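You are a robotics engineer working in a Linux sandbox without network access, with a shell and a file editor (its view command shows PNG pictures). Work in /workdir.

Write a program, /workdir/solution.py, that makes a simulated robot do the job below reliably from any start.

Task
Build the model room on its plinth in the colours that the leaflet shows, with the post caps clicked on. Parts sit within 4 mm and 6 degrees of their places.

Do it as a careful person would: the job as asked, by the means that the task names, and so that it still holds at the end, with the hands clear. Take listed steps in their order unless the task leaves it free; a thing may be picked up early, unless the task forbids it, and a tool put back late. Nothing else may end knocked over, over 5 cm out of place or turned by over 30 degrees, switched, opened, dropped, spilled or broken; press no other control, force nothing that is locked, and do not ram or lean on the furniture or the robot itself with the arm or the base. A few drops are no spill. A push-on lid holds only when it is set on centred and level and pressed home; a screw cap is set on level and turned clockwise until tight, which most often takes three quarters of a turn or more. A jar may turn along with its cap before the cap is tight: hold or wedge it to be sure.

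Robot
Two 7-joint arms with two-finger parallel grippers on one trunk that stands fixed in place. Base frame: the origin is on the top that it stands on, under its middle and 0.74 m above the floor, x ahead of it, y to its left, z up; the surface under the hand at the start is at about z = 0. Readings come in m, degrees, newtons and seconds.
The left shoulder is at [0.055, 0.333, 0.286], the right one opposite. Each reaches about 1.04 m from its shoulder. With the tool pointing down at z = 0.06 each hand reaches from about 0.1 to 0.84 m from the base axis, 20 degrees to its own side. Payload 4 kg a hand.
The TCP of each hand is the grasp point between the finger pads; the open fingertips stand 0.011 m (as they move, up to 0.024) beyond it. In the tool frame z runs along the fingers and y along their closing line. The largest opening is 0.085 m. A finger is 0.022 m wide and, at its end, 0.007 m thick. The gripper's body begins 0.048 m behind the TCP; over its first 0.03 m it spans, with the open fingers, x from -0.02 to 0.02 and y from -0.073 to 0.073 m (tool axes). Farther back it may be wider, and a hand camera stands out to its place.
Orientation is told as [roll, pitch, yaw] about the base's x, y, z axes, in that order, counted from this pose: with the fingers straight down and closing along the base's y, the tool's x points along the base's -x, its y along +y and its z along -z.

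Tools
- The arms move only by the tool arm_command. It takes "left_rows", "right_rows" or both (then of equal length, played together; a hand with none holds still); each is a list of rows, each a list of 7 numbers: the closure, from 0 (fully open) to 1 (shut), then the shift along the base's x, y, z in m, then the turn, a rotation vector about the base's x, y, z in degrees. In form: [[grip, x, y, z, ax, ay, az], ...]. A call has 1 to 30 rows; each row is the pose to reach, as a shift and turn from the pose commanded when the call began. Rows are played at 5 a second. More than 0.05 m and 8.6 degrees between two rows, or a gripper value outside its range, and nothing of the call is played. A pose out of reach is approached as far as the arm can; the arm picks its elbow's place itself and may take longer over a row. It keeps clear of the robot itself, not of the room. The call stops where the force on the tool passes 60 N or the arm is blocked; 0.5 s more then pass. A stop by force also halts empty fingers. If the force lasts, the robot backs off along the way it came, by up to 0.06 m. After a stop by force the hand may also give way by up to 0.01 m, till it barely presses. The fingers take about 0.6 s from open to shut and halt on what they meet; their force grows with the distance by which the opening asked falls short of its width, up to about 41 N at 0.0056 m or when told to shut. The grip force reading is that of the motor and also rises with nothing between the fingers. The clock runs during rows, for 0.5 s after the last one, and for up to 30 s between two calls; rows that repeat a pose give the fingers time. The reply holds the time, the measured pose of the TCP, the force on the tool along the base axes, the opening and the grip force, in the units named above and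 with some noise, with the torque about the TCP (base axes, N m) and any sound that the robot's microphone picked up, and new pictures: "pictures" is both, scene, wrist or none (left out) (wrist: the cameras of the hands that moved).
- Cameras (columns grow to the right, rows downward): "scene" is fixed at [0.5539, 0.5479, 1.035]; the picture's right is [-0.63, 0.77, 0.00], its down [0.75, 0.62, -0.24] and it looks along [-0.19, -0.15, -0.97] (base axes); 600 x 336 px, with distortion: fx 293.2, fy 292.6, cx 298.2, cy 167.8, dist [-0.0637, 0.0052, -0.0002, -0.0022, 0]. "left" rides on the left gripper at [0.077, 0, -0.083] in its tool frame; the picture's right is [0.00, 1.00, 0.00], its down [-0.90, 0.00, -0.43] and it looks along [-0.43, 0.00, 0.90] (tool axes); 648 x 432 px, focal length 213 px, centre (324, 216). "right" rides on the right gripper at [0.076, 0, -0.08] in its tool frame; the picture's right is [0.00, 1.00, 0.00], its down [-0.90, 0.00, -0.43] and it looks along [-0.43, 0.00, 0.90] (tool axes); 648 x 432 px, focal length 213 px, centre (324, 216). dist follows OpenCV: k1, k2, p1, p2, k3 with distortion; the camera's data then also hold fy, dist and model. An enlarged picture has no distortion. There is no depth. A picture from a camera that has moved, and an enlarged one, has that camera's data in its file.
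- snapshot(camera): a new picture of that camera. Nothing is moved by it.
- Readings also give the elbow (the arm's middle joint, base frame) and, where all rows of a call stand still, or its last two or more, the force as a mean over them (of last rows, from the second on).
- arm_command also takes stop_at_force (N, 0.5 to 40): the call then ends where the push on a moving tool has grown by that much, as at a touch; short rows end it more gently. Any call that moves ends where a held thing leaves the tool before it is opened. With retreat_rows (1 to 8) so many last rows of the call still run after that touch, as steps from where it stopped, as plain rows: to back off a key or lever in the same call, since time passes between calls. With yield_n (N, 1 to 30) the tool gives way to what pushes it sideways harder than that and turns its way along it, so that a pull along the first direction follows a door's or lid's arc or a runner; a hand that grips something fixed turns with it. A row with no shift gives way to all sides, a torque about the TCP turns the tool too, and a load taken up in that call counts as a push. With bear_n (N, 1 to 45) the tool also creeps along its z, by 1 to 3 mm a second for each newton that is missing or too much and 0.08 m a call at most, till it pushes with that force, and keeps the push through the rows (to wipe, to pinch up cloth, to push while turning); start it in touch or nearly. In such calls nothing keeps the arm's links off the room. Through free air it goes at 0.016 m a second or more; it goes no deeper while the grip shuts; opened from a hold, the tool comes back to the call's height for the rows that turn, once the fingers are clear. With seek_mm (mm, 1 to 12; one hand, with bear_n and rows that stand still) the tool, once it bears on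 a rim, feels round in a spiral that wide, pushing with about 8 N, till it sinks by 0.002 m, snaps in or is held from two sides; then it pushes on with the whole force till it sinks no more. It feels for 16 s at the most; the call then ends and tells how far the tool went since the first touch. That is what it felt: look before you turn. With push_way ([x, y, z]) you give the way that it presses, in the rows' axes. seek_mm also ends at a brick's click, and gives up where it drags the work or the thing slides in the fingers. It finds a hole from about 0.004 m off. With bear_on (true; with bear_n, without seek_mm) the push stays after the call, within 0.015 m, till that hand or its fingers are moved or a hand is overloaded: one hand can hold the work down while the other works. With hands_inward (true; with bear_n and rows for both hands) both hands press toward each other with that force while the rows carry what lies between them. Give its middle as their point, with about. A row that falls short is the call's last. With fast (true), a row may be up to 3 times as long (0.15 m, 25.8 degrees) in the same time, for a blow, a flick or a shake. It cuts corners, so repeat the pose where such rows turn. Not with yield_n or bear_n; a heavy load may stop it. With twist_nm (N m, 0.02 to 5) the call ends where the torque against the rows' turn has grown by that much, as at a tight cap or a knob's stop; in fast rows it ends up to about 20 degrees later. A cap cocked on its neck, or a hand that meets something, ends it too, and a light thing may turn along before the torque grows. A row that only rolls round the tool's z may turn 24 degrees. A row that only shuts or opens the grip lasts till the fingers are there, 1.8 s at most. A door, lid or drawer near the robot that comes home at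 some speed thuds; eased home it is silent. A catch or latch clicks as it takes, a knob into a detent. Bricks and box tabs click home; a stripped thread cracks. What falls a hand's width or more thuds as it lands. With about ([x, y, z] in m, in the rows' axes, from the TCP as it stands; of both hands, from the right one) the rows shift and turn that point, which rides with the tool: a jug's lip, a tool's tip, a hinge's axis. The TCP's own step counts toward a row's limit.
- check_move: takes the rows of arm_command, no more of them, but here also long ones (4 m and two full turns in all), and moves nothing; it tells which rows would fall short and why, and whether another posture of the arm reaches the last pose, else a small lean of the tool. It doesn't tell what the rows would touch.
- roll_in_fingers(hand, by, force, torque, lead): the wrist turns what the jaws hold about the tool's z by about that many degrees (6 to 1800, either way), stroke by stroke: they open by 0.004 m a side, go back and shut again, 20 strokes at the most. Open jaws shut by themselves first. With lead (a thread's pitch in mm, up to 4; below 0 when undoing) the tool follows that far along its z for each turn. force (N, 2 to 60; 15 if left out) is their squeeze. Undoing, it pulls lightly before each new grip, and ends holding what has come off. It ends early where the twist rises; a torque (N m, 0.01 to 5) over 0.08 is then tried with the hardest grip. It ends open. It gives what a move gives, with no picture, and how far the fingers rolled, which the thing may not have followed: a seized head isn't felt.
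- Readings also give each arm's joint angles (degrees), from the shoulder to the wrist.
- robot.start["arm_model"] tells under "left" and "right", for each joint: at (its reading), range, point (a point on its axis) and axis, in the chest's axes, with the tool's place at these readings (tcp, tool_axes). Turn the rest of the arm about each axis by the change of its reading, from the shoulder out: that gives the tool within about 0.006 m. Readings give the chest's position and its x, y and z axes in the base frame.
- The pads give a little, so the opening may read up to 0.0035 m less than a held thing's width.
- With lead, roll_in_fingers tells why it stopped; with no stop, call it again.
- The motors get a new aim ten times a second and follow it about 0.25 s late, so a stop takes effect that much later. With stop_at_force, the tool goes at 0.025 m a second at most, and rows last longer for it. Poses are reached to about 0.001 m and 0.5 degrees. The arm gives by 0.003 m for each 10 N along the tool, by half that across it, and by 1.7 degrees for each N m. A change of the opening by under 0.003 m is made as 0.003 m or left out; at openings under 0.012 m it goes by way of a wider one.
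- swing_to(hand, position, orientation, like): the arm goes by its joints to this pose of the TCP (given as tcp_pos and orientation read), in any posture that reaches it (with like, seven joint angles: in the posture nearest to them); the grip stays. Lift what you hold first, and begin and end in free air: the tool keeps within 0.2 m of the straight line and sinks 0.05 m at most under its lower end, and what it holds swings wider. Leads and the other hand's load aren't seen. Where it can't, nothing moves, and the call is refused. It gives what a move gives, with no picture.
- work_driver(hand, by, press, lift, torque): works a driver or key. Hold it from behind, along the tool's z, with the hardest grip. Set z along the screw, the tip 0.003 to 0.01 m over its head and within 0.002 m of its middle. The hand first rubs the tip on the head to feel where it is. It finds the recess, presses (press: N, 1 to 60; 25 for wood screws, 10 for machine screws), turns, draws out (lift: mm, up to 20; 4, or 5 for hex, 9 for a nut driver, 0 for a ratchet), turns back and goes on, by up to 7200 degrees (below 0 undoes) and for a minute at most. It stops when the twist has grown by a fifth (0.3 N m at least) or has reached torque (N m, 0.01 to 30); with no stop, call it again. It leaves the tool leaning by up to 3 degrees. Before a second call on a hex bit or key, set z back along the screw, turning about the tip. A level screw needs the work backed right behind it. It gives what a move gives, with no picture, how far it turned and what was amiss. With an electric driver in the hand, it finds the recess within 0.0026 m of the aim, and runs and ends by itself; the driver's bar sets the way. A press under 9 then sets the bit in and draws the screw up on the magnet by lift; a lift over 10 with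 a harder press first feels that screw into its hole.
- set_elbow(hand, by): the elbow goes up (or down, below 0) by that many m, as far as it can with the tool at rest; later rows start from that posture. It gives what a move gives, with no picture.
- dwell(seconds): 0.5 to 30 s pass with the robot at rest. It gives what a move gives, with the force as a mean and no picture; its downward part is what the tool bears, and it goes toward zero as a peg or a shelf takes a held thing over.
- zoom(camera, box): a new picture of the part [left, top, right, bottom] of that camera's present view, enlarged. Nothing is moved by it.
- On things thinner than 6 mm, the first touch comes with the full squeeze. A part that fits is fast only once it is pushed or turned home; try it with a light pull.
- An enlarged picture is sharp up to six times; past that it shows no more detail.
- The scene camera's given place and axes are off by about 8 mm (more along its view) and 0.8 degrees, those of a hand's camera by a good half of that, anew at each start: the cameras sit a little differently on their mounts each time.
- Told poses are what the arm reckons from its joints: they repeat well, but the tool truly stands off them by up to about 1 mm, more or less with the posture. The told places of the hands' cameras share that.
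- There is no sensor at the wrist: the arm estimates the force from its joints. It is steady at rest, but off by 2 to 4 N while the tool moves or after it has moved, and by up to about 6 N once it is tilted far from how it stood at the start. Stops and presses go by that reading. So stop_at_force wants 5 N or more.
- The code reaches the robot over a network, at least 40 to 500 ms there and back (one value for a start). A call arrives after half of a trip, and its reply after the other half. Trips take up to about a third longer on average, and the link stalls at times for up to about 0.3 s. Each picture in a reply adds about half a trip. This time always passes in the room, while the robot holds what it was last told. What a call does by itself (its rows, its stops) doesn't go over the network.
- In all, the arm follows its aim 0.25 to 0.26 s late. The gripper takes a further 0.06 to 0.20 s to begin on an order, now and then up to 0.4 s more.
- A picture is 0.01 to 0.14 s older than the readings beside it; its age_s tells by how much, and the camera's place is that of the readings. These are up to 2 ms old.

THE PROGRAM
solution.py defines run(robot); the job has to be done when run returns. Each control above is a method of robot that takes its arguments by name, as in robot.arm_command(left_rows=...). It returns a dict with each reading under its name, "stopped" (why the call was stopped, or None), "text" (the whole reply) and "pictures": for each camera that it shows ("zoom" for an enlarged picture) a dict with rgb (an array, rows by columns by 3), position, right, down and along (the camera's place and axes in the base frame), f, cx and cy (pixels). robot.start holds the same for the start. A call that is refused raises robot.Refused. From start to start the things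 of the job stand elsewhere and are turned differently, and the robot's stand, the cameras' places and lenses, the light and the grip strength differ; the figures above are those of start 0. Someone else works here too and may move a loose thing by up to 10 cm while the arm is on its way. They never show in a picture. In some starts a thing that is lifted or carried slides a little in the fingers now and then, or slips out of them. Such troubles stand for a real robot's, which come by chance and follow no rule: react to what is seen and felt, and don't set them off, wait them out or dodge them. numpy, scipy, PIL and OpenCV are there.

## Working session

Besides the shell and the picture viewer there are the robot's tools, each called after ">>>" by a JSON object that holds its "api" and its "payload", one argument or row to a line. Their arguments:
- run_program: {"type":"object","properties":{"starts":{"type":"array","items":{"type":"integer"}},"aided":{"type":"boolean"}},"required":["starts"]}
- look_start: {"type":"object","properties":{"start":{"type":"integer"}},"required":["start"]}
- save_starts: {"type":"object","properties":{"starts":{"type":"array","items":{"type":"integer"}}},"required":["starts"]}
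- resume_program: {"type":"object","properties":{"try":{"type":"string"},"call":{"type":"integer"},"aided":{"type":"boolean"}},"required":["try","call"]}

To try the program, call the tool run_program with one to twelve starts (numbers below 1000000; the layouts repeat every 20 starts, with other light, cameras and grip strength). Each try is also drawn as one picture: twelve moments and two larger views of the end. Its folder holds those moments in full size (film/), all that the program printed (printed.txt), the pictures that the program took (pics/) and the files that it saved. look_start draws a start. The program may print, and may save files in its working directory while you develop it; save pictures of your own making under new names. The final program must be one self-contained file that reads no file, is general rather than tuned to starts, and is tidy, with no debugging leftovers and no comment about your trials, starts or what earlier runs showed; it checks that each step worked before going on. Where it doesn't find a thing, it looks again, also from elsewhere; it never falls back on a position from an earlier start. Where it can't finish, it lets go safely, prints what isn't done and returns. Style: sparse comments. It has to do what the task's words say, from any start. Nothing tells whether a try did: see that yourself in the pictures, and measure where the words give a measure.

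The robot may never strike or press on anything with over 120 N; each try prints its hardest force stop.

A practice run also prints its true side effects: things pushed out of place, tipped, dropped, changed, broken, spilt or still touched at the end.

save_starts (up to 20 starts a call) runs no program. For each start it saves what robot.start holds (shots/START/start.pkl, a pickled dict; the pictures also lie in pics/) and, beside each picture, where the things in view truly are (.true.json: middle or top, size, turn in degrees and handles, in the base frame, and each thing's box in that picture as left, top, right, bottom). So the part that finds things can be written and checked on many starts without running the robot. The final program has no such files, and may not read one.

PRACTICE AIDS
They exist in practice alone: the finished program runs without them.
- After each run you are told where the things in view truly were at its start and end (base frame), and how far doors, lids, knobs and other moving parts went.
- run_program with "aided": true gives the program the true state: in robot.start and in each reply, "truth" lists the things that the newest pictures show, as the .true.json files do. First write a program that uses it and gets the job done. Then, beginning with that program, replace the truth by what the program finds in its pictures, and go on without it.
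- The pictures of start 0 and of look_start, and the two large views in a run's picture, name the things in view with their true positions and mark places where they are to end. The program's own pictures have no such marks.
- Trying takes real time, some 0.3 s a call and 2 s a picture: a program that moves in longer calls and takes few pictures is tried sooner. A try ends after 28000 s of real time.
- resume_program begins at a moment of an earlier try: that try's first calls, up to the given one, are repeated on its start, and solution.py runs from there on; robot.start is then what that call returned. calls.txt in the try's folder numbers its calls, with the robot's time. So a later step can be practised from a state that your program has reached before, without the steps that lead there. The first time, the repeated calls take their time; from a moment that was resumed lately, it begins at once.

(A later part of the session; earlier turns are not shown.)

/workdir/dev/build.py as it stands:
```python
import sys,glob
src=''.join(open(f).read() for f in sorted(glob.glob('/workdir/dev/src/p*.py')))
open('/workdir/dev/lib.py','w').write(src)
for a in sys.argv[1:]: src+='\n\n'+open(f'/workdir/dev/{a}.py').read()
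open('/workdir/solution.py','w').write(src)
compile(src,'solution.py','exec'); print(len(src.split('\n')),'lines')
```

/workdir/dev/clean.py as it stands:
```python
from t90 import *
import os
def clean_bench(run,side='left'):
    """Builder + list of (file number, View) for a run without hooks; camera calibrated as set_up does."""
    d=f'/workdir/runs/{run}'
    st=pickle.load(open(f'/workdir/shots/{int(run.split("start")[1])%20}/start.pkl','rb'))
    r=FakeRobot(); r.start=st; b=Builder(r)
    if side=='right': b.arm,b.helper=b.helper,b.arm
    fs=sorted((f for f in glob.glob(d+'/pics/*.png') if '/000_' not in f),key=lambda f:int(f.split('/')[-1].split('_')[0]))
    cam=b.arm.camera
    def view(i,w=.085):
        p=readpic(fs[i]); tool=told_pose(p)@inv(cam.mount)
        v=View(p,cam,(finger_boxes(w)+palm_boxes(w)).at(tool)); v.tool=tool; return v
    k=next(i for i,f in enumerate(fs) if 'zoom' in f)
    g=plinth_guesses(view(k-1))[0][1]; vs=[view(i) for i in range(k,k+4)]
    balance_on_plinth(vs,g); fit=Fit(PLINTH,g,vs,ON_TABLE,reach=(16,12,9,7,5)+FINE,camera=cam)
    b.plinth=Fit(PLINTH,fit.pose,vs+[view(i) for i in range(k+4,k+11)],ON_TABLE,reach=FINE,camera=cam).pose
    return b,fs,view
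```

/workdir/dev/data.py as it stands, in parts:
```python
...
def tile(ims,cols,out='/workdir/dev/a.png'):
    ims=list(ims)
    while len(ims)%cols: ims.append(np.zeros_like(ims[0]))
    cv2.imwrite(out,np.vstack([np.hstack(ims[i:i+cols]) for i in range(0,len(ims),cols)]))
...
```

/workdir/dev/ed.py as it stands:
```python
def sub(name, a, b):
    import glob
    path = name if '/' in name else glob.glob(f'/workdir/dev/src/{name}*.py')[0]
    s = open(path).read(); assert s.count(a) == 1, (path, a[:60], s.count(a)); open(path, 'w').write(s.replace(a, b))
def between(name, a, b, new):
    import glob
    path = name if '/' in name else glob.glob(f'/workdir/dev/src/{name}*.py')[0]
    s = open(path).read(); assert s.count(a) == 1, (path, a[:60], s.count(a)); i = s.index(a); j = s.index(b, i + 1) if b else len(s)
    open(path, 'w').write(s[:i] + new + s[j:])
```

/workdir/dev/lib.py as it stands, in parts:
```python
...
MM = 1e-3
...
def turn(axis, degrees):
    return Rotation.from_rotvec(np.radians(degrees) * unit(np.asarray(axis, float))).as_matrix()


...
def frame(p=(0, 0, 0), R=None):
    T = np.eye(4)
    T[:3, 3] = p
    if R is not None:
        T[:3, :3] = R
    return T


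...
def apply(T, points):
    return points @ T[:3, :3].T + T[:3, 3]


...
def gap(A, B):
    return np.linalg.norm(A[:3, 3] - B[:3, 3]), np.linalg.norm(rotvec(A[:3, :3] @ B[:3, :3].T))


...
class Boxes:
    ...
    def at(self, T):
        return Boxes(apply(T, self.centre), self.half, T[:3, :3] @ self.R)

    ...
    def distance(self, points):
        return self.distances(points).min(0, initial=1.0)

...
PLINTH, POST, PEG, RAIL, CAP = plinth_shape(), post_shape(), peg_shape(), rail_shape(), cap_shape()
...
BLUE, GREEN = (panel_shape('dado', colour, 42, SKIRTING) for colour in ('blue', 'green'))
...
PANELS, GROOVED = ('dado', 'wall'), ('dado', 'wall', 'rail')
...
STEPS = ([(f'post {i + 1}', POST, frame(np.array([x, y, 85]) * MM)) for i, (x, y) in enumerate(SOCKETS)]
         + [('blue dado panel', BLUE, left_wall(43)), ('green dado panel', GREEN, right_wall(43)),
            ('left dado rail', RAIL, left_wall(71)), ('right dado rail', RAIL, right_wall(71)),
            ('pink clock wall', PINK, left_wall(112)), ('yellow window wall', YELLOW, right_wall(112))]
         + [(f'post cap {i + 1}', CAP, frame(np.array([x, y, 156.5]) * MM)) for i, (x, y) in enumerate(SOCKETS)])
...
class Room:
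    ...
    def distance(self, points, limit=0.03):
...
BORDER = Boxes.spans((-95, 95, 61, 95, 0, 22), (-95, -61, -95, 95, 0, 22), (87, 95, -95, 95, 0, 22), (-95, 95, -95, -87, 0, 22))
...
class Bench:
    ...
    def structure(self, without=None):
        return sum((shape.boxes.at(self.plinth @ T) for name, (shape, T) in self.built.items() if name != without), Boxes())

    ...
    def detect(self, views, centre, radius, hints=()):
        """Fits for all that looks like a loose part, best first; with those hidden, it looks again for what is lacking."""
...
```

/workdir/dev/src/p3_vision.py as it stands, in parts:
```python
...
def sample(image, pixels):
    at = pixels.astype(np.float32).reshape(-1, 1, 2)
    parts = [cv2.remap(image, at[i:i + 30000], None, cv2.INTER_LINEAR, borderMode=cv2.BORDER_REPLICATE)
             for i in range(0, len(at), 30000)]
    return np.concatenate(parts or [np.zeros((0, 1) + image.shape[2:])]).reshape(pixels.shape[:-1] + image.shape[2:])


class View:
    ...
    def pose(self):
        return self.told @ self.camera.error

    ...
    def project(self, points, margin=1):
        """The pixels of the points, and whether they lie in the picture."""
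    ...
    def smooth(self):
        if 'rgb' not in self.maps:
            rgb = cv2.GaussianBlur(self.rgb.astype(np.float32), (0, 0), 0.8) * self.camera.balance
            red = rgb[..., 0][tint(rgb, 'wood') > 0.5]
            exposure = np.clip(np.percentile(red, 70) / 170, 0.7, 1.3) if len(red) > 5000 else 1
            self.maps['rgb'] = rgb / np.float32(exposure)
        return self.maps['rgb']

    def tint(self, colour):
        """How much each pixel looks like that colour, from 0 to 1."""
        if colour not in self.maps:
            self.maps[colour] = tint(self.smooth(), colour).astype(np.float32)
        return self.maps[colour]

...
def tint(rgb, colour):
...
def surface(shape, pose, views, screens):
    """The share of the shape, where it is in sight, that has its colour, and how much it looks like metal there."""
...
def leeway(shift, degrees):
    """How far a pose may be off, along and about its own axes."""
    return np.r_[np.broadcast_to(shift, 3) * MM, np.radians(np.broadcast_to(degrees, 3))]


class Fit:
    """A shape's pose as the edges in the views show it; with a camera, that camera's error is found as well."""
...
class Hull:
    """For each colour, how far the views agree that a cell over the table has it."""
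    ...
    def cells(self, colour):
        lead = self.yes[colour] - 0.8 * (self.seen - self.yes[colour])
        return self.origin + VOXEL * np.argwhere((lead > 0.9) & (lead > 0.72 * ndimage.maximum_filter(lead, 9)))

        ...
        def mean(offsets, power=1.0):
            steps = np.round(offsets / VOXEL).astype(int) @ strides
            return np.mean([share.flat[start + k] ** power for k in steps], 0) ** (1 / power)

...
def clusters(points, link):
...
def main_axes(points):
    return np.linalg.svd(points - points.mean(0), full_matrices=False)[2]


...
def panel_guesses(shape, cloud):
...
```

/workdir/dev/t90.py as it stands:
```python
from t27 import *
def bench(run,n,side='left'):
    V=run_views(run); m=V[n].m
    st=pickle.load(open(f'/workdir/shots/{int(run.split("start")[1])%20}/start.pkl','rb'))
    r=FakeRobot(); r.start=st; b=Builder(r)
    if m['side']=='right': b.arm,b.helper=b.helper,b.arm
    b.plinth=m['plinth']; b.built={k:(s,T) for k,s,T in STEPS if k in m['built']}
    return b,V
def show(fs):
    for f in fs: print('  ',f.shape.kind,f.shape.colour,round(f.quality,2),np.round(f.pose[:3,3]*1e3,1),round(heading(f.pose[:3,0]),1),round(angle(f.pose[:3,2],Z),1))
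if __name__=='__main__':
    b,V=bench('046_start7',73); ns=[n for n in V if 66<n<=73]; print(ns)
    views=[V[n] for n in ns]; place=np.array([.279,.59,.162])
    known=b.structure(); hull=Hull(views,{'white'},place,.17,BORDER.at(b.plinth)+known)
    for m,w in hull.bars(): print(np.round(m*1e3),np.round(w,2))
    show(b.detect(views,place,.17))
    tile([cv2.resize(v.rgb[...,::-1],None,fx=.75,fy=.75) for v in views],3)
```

```bash
cd /workdir/dev && cat > t105.py <<'E'
from clean import *
b,fs,view=clean_bench('050_start344')
b.built={k:(s,T) for k,s,T in STEPS[:4]}
views=[view(i) for i in (58,59,60)]; place=np.array([.384,.338,0])
known=b.structure(); hull=Hull(views,{'green'},place,.17,BORDER.at(b.plinth)+known)
cs=clusters(hull.cells('green'),3)
for c in cs[:3]: print(len(c),c.mean(0).round(3),np.ptp(c@main_axes(c).T,axis=0).round(3),len(panel_guesses(GREEN,c)))
show(b.detect(views,place,.17))
scr=known+PLINTH.boxes.at(b.plinth)
for s in (90,-90):
    f=Fit(GREEN,frame((.363,.36,.025),turn(Z,-137)@turn(X,s)),views,leeway(8,15),scr); show([f]); print(f.match,surface(GREEN,f.pose,views,scr))
for v in views:
    px=v.project(np.array([[.363,.36,.028]]))[0]; c=sample(v.smooth(),px); print(c,cv2.cvtColor(c[None],cv2.COLOR_RGB2HSV),sample(v.tint('green'),px))
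tile([v.rgb[...,::-1] for v in views]+[cv2.cvtColor((v.tint('green')*255).astype(np.uint8),cv2.COLOR_GRAY2BGR) for v in views],3)
E
python3 t105.py
```

```text
3179 [0.357 0.357 0.029] [0.126 0.085 0.035] 6
527 [0.359 0.386 0.142] [0.081 0.076 0.02 ] 7
177 [0.375 0.336 0.12 ] [0.048 0.04  0.014] 0
   cap gold 0.43 [282.9 197.7  93.4] -0.1 2.0
   cap gold 0.36 [369.3 479.1  87.6] -0.1 8.1
   wall yellow 0.22 [325.3 189.5 113.2] 37.3 121.0
   dado green 0.11 [352.7 380.9 131.1] -164.6 86.6
   cap gold 0.02 [375.2 498.6 107.2] 0.0 0.9
   dado green 1.07 [362.9 358.6  25. ] -136.9 89.7
0.9732636554649786 (np.float32(0.8492088), np.float64(1.0))
   dado green 0.72 [358.7 363.3  26.6] -136.8 83.2
0.8939749114955955 (np.float32(0.9233724), np.float64(1.0))
[[ 59.10395  102.96861   77.898895]] [[[145.70854      0.42600033 102.96861   ]]] [1.]
[[54.01585  96.89186  73.041374]] [[[146.62401      0.44251406  96.89186   ]]] [1.]
[[ 62.092224 104.80338   80.06338 ]] [[[145.2456       0.40753606 104.80338   ]]] [1.]
```

View /workdir/dev/a.png

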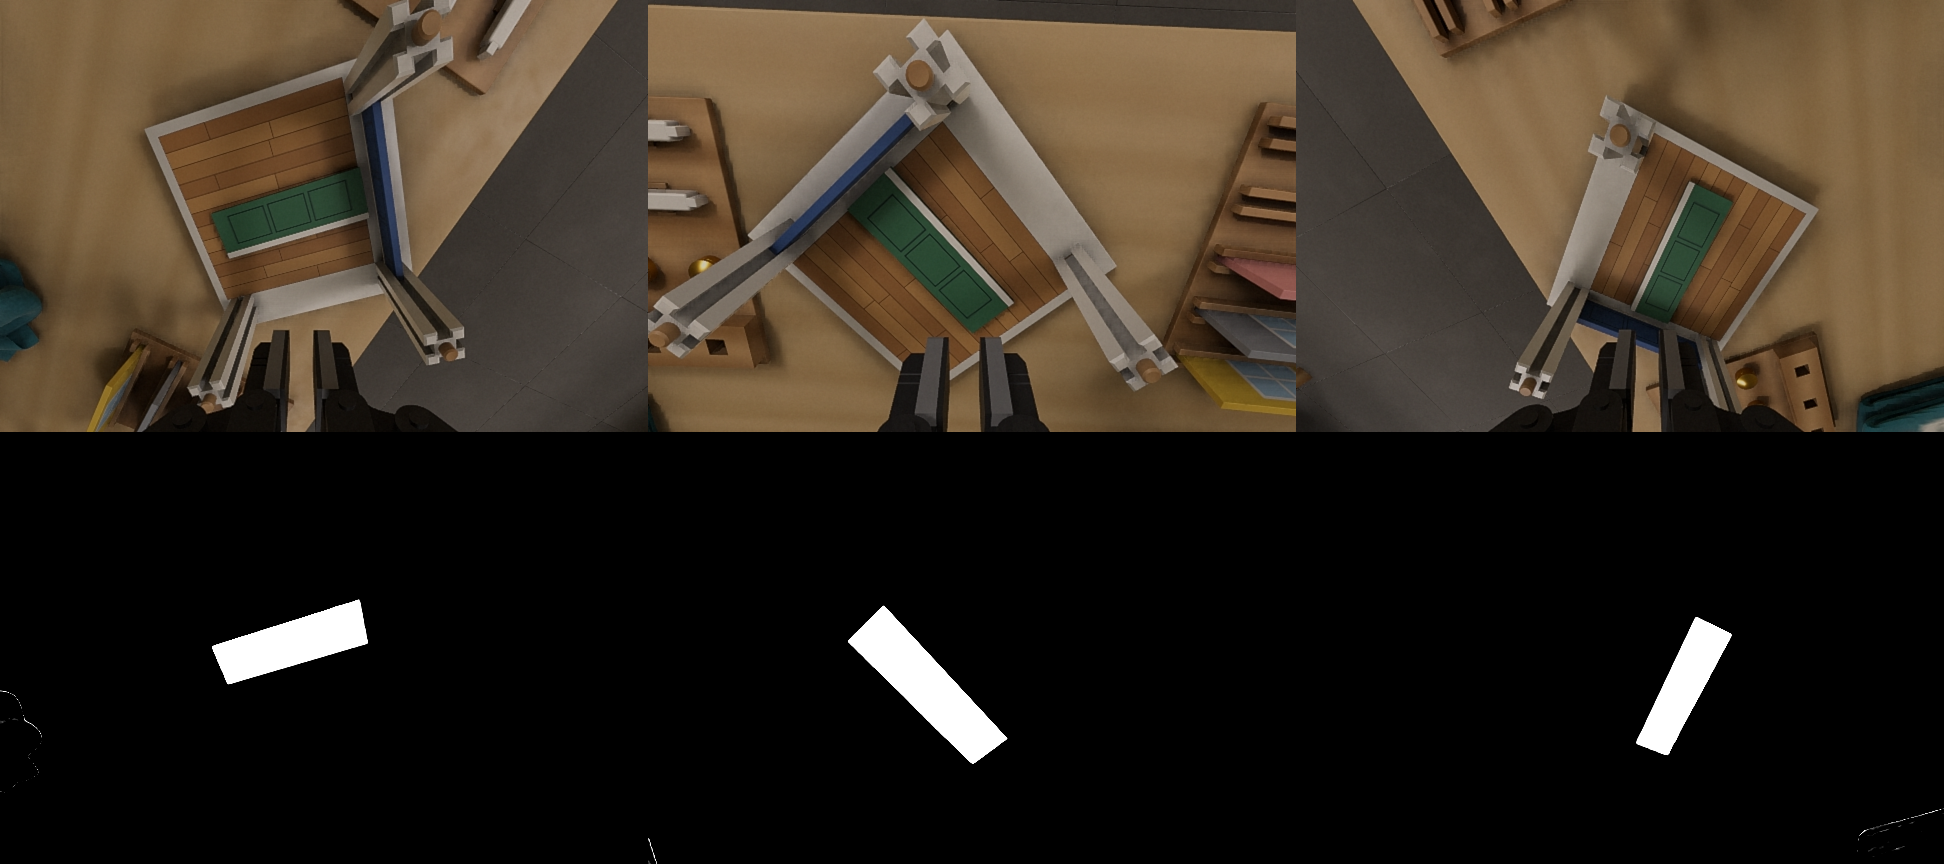

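```bash
cd /workdir/dev && python3 - <<'E'
from ed import *
between('p3','''        clearance = taken.distance(apply(fit.pose, fit.shape.skin))''','''            kept.append(fit)''','''        skin, core = (taken.distance(apply(fit.pose, scale * fit.shape.skin)) for scale in (1, 0.4))
        separate = np.mean(core < 0) < 0.6 and np.mean(skin < -1.5 * MM) < 0.12
        if fit.shape.kind in PANELS:
            twin = any(other.shape is fit.shape and gap(other.pose, fit.pose)[0] < 0.1 for other in kept)
            separate = (separate or fit.quality > 0.7) and not twin
        if separate and (fit.shape is not CAP or taken.distance(fit.pose[None, :3, 3]) > 3 * MM):
''')
E
cd .. && python3 dev/build.py && cd dev && python3 t105.py | sed -n 4,9p; grep "STRESS\|!!\|pick [a-z(]\|drag\|shove\|===\|hand_over\|put_aside\|untw" ../runs/049_start337/log.txt | cut -c1-170 | sed -n 1,60p
```

```text
2252 lines
   dado green 1.07 [362.9 358.6  25. ] 43.1 89.6
   cap gold 0.43 [282.9 197.7  93.4] -0.1 2.0
   cap gold 0.36 [369.3 479.1  87.6] -0.1 8.1
   wall yellow 0.22 [325.3 189.5 113.2] 37.3 121.0
   dado green 0.11 [352.7 380.9 131.1] -164.6 86.6
   cap gold 0.02 [375.2 498.6 107.2] 0.0 0.9
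[26] do =========== post 1 t=49 cpu=37
[33]  pick post/whi q0.99 s0.80 n281 (280.8,536.1,90.0)y-0.0t0.0 true(280,536,90)y90t0 grip(0,0,44) pitch0 cost0.0 open38
[41]  STRESS drop at (401,375,317)
[41]  !! do Dropped('the part slipped out of the fingers')
[44] do =========== post 1 t=127 cpu=43
[57]  pick post/whi q0.97 s0.77 n282 (280.4,590.0,90.1)y-0.3t0.0 true(280,590,90)y90t0 grip(0,0,44) pitch0 cost0.0 open38
[81] do =========== post 2 t=214 cpu=58
[87]  pick post/whi q0.98 s0.78 n283 (280.4,643.8,90.2)y-0.2t0.0 true(280,644,90)y90t0 grip(0,0,44) pitch0 cost0.0 open38
[93]  STRESS drop at (280,644,153)
[93]  !! do Dropped('the part slipped out of the fingers')
[96] do =========== post 2 t=251 cpu=66
[102]  pick post/whi q0.98 s0.78 n285 (279.8,643.5,89.8)y-0.2t0.0 true(280,643,90)y90t0 grip(0,0,44) pitch0 cost0.0 open38
[127] do =========== post 3 t=315 cpu=74
[127]   untwist left [-150.8   -7.  -136.1  121.8   -6.1   53.4  127.2]
[130]   untwist -> [-72.4   1.3 -66.3  97.8   1.2  81.5 115. ]
[173]   untwist left [-150.6   -8.6  -33.3  119.    -5.1   68.  -106.7]
[178]   untwist -> [-60.5   0.4 -44.7  98.1   0.2  81.7 120.6]
[293]  !! do Trouble('no white post was found')
[296] do =========== post 3 t=855 cpu=266
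[304]  pick post/whi q0.90 s0.70 n290 (403.2,372.3,102.9)y62.1t0.0 true(402,372,103)y-28t0 grip(0,0,44) pitch0 cost0.0 open38
[328] do =========== blue dado panel t=937 cpu=272
[334]  pick dado/blu q1.01 s0.81 n280 (450.6,76.1,28.6)y92.8t0.0 true(450,77,29)y93t0 grip(0,0,20) pitch0 cost1.2 open22
[369] do =========== green dado panel t=1016 cpu=278
[375]  pick dado/gre q1.02 s0.81 n270 (406.5,73.9,29.0)y-87.2t0.0 true(406,75,29)y93t0 grip(0,0,35) pitch0 cost3.9 open14
[382]  STRESS drop at (407,74,92)
[382]  !! do Dropped('the part slipped out of the fingers')
[385] do =========== green dado panel t=1052 cpu=281
[391]  pick dado/gre q1.00 s0.81 n274 (406.3,73.9,28.8)y-87.1t0.0 true(406,74,29)y93t0 grip(0,0,35) pitch0 cost3.9 open14
[424] do =========== left dado rail t=1128 cpu=286
[431]  pick rail/whi q1.13 s0.93 n376 (440.1,590.1,15.8)y90.1t0.0 true(440,590,15)y90t0 grip(0,0,19) pitch0 cost0.1 open28
[459] do =========== right dado rail t=1194 cpu=290
[465]  pick rail/whi q1.10 s0.91 n376 (394.8,590.2,16.2)y-89.9t0.0 true(395,590,15)y90t0 grip(15,0,19) pitch0 cost0.7 open28
[474]  STRESS drop at (370,490,224)
[474]  !! do Dropped('the part slipped out of the fingers')
[477] do =========== right dado rail t=1231 cpu=293
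[509]  pick rail/whi q1.14 s0.91 n328 (263.9,464.3,8.8)y-168.9t90.0 true(263,464,6)y11t90 grip(-40,-19,0) pitch90 cost2.2 open30
[517]  hand_over 
[518]   !! hand_over Dropped('the part slipped out of the fingers')
[521] do =========== right dado rail t=1348 cpu=310
[527]  pick rail/whi q1.11 s0.88 n342 (257.8,465.7,7.9)y8.9t90.0 true(257,466,6)y9t90 grip(2,-20,0) pitch90 cost0.5 open30
[535]  hand_over 
[544]  hand_over -> w0.0279 0.012
[545]   pick (374.0,154.3,280.3) true(380,154,281)y90t0 grip(0,0,19) pitch0 cost0.1 open28
[547]    !! pick Trouble('the rail is not where it was')
[550] put_aside right
[567] put_aside -> (381.2,-97.8,0.0)
[568] do =========== right dado rail t=1451 cpu=316
[616]   untwist left [-12.5 -22.3  68.8 117.3  21.8  72.3  85.3]
[619]   untwist -> [ 4.2 -1.4 18.9 99.7  0.5 81.6 27. ]
[747]  !! do Trouble('no white rail was found')
[750] do =========== right dado rail t=1927 cpu=417
[886]  !! do Trouble('no white rail was found')
[889] do =========== right dado rail t=2306 cpu=501
[997]   untwist left [ 82.7 -22.6 108.9 104.2  22.9  69.5 -22.9]
[1000]   untwist -> [  0.   -1.6  14.7  99.9   0.7  81.1 -27.7]
[1056]  !! do Trouble('no white rail was found')
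[1059] do =========== right dado rail t=2745 cpu=581
[1159]   !! inspect Trouble('the left hand did not get where it was sent')
[1162] do =========== right dado rail t=3016 cpu=638
[1162]   untwist left [  90.9   38.9   10.9   46.6   -7.    95.  -111.2]
```

```bash
cd /workdir && awk -F'[][]' '$2>=535 && $2<=547' runs/049_start337/log.txt | cut -c1-200; awk -F'[][]' '$2>=535 && $2<=547' runs/049_start337/moves.txt | cut -c1-130; echo; grep -A2 "did not get" runs/049_start337/log.txt | grep "untwist l" | head -5;  awk -F'[][]' '$2>=1153 && $2<=1159' runs/049_start337/moves.txt | cut -c1-150; grep "sweep ->" runs/049_start337/log.txt | sed -n 8p | cut -c1-600;  awk -F'[][]' '$2>=127 && $2<=130' runs/049_start334/moves.txt | cut -c1-150
```

```text
[535]  hand_over 
[539]   measure_hold -> rail/whi q0.85 s0.72 n70 (381.1,154.7,272.6)y90.2t90.1 true(380,154,278)y90t90 hold(-1.9,-1.0,27.4)(89.9,-7.6,7.3)
[544]  hand_over -> w0.0279 0.012
[544]  take_back 
[545]   pick (374.0,154.3,280.3) true(380,154,281)y90t0 grip(0,0,19) pitch0 cost0.1 open28
[547]    !! pick Trouble('the rail is not where it was')
[535] arm l  (259.1,465.5,55.2) F (-3.1,0.9,1.0) w 0.0141   J(-17,26,19,140,-16,21,-138)
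[536] arm l  (327.7,289.2,299.7) F (-1.6,2.0,-0.8) w 0.0141   J(22,-3,16,111,-2,74,-36)
[537] arm l  (380.2,155.1,299.7) F (-1.3,1.3,-0.9) w 0.0141   J(28,7,3,100,-5,70,68)
[538] arm r  (380.4,-0.1,279.5) F (-0.2,1.6,0.3) w 0.0416   J(16,44,16,131,-95,101,84)
[540] arm r  (380.9,61.9,265.1) F (1.6,-0.9,0.2) w 0.0416   J(22,50,10,128,-106,101,86)
[541] arm r stop=7 (381.3,101.4,268.6) F (-0.3,-1.0,-0.6) w 0.0416   J(26,50,7,126,-112,97,84)
[542] arm r  (381.3,100.7,271.8) F (-1.7,-3.8,4.4) w 0.012   J(26,50,7,126,-112,98,84)
[543] arm l  (380.6,156.7,297.2) F (-1.6,-1.0,0.8) w 0.0279   J(28,8,3,100,-4,70,66)
[544] arm l  (380.0,154.6,379.8) F (-0.8,-1.4,-1.7) w 0.0279   J(27,5,3,88,-5,85,66)
[545] arm r  (380.4,99.3,280.6) F (-0.5,0.0,-1.6) w 0.012   J(18,44,-4,127,-110,84,-8)
[546] arm l  (374.5,154.0,322.9) F (0.4,-0.3,0.5) w 0.0279   J(30,8,1,95,-0,78,62)

[1162]   untwist left [  90.9   38.9   10.9   46.6   -7.    95.  -111.2]
[1184]   untwist left [  78.3   41.   -21.3   46.    13.5   95.  -121.9]
[1199]   untwist left [ 74.1  39.1 -23.5  48.7  14.8  94.5 106.9]
[1215]   untwist left [ 100.4   41.8    8.    40.8   -5.5   97.5 -112.6]
[1237]   untwist left [  75.2   40.   -29.9   48.6   18.6   94.9 -125.1]
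[1154] arm l  (-96.8,560.6,205.4) F (-2.7,0.6,0.1) w 0.064   J(-100,4,27,124,-2,53,3)
[1156] arm l  (-96.9,560.5,205.3) F (-2.1,0.6,-1.6) w 0.064   J(-90,4,36,124,-2,53,-111)
[1158] arm l  (469.3,462.6,299.8) F (-1.7,0.7,-1.2) w 0.064   J(-29,18,-15,86,5,76,-120)
[1159] arm l  (91.7,-247.1,299.5) F (-1.4,1.4,-1.2) w 0.064   J(71,44,-42,51,28,93,-130)
[747]  sweep -> cap/go1.14(358,601) cap/go1.12(339,646) cap/go1.09(324,546) wall/pi0.95(362,72) cap/go0.49(81,-122) rail/wh0.47(157,724) rail/wh0.45(-98,561) cap/go0.42(270,108) wall/ye0.38(277,36) rail/wh0.35(130,732)
[127] arm l  (-158.2,301.4,205.3) F (1.0,0.3,-0.6) w 0.0313   J(40,4,-130,130,4,53,-115)
[129] arm l  (277.9,302.0,204.6) F (-1.0,0.6,-0.6) w 0.0313   J(-76,25,-105,130,28,60,-153)
[130] arm l  (2.9,543.6,205.2) F (0.5,0.0,-0.3) w 0.0313   J(-176,42,-111,130,40,73,-175)
```

```bash
cd /workdir && wc -l dev/src/* && ls dev | head -150 | tr '\n' ' '
```

```text
   196 dev/src/p1_geometry.py
   189 dev/src/p2_parts.py
   479 dev/src/p3_vision.py
   274 dev/src/p4_arm.py
   208 dev/src/p5_plan.py
   283 dev/src/p6_job.py
   622 dev/src/p7_build.py
  2251 total
a.png a7.png a8.png b.png base.py build.py cal.pkl caps0.pkl caps1.pkl clean.py collect.py data.py debug.py e1.py e2.py e3.py e4.py e5.py e6.py e65.py e66.py e68.py e7.py e8.py ed.py exp_base.py holds0.pkl holds1.pkl lg.sh lib.py m_left_0.png m_left_1.png m_right_0.png m_right_1.png m_scene_0.png m_scene_1.png mkresume.py mont.py pic.py probe.py rect.py resume.py s320.pkl sheet.py sm.sh sol_018.py sol_021.py sol_022.py sol_024.py sol_025.py sol_028.py sol_029.py sol_030.py sol_033.py sol_036.py sol_039.py sol_040.py sol_041.py sol_044_clean.py sol_050_clean.py src src_039 src_041 src_047 src_050 stress.py t1.py t10.py t100.py t101.pkl t101.py t102.py t103.py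 t104.py t105.py t11.py t12.py t13.py t14.py t15.py t16.py t16b.py t17.py t18.py t19.py t2.py t20.py t21.py t22.py t23.py t24.py t25.py t26.py t27.py t28.py t29.py t3.py t30.py t31.py t32.py t4.py t40.py t41.py t42.py t43.py t44.py t45.py t46.py t5.py t6.py t60.py t61.py t62.py t63.py t64.py t65.py t66.py t67.py t68.py t69.py t7.py t70.py t71.py t72.py t73.py t74.py t75.py t76.py t77.py t77b.py t78.py t78b.py t79.py t8.py t80.py t81.py t82.py t83.py t84.py t85.py t86.py t87.py t9.py t90.py t91.py t92.py t93.py t94.py t95.py t96.py 
```

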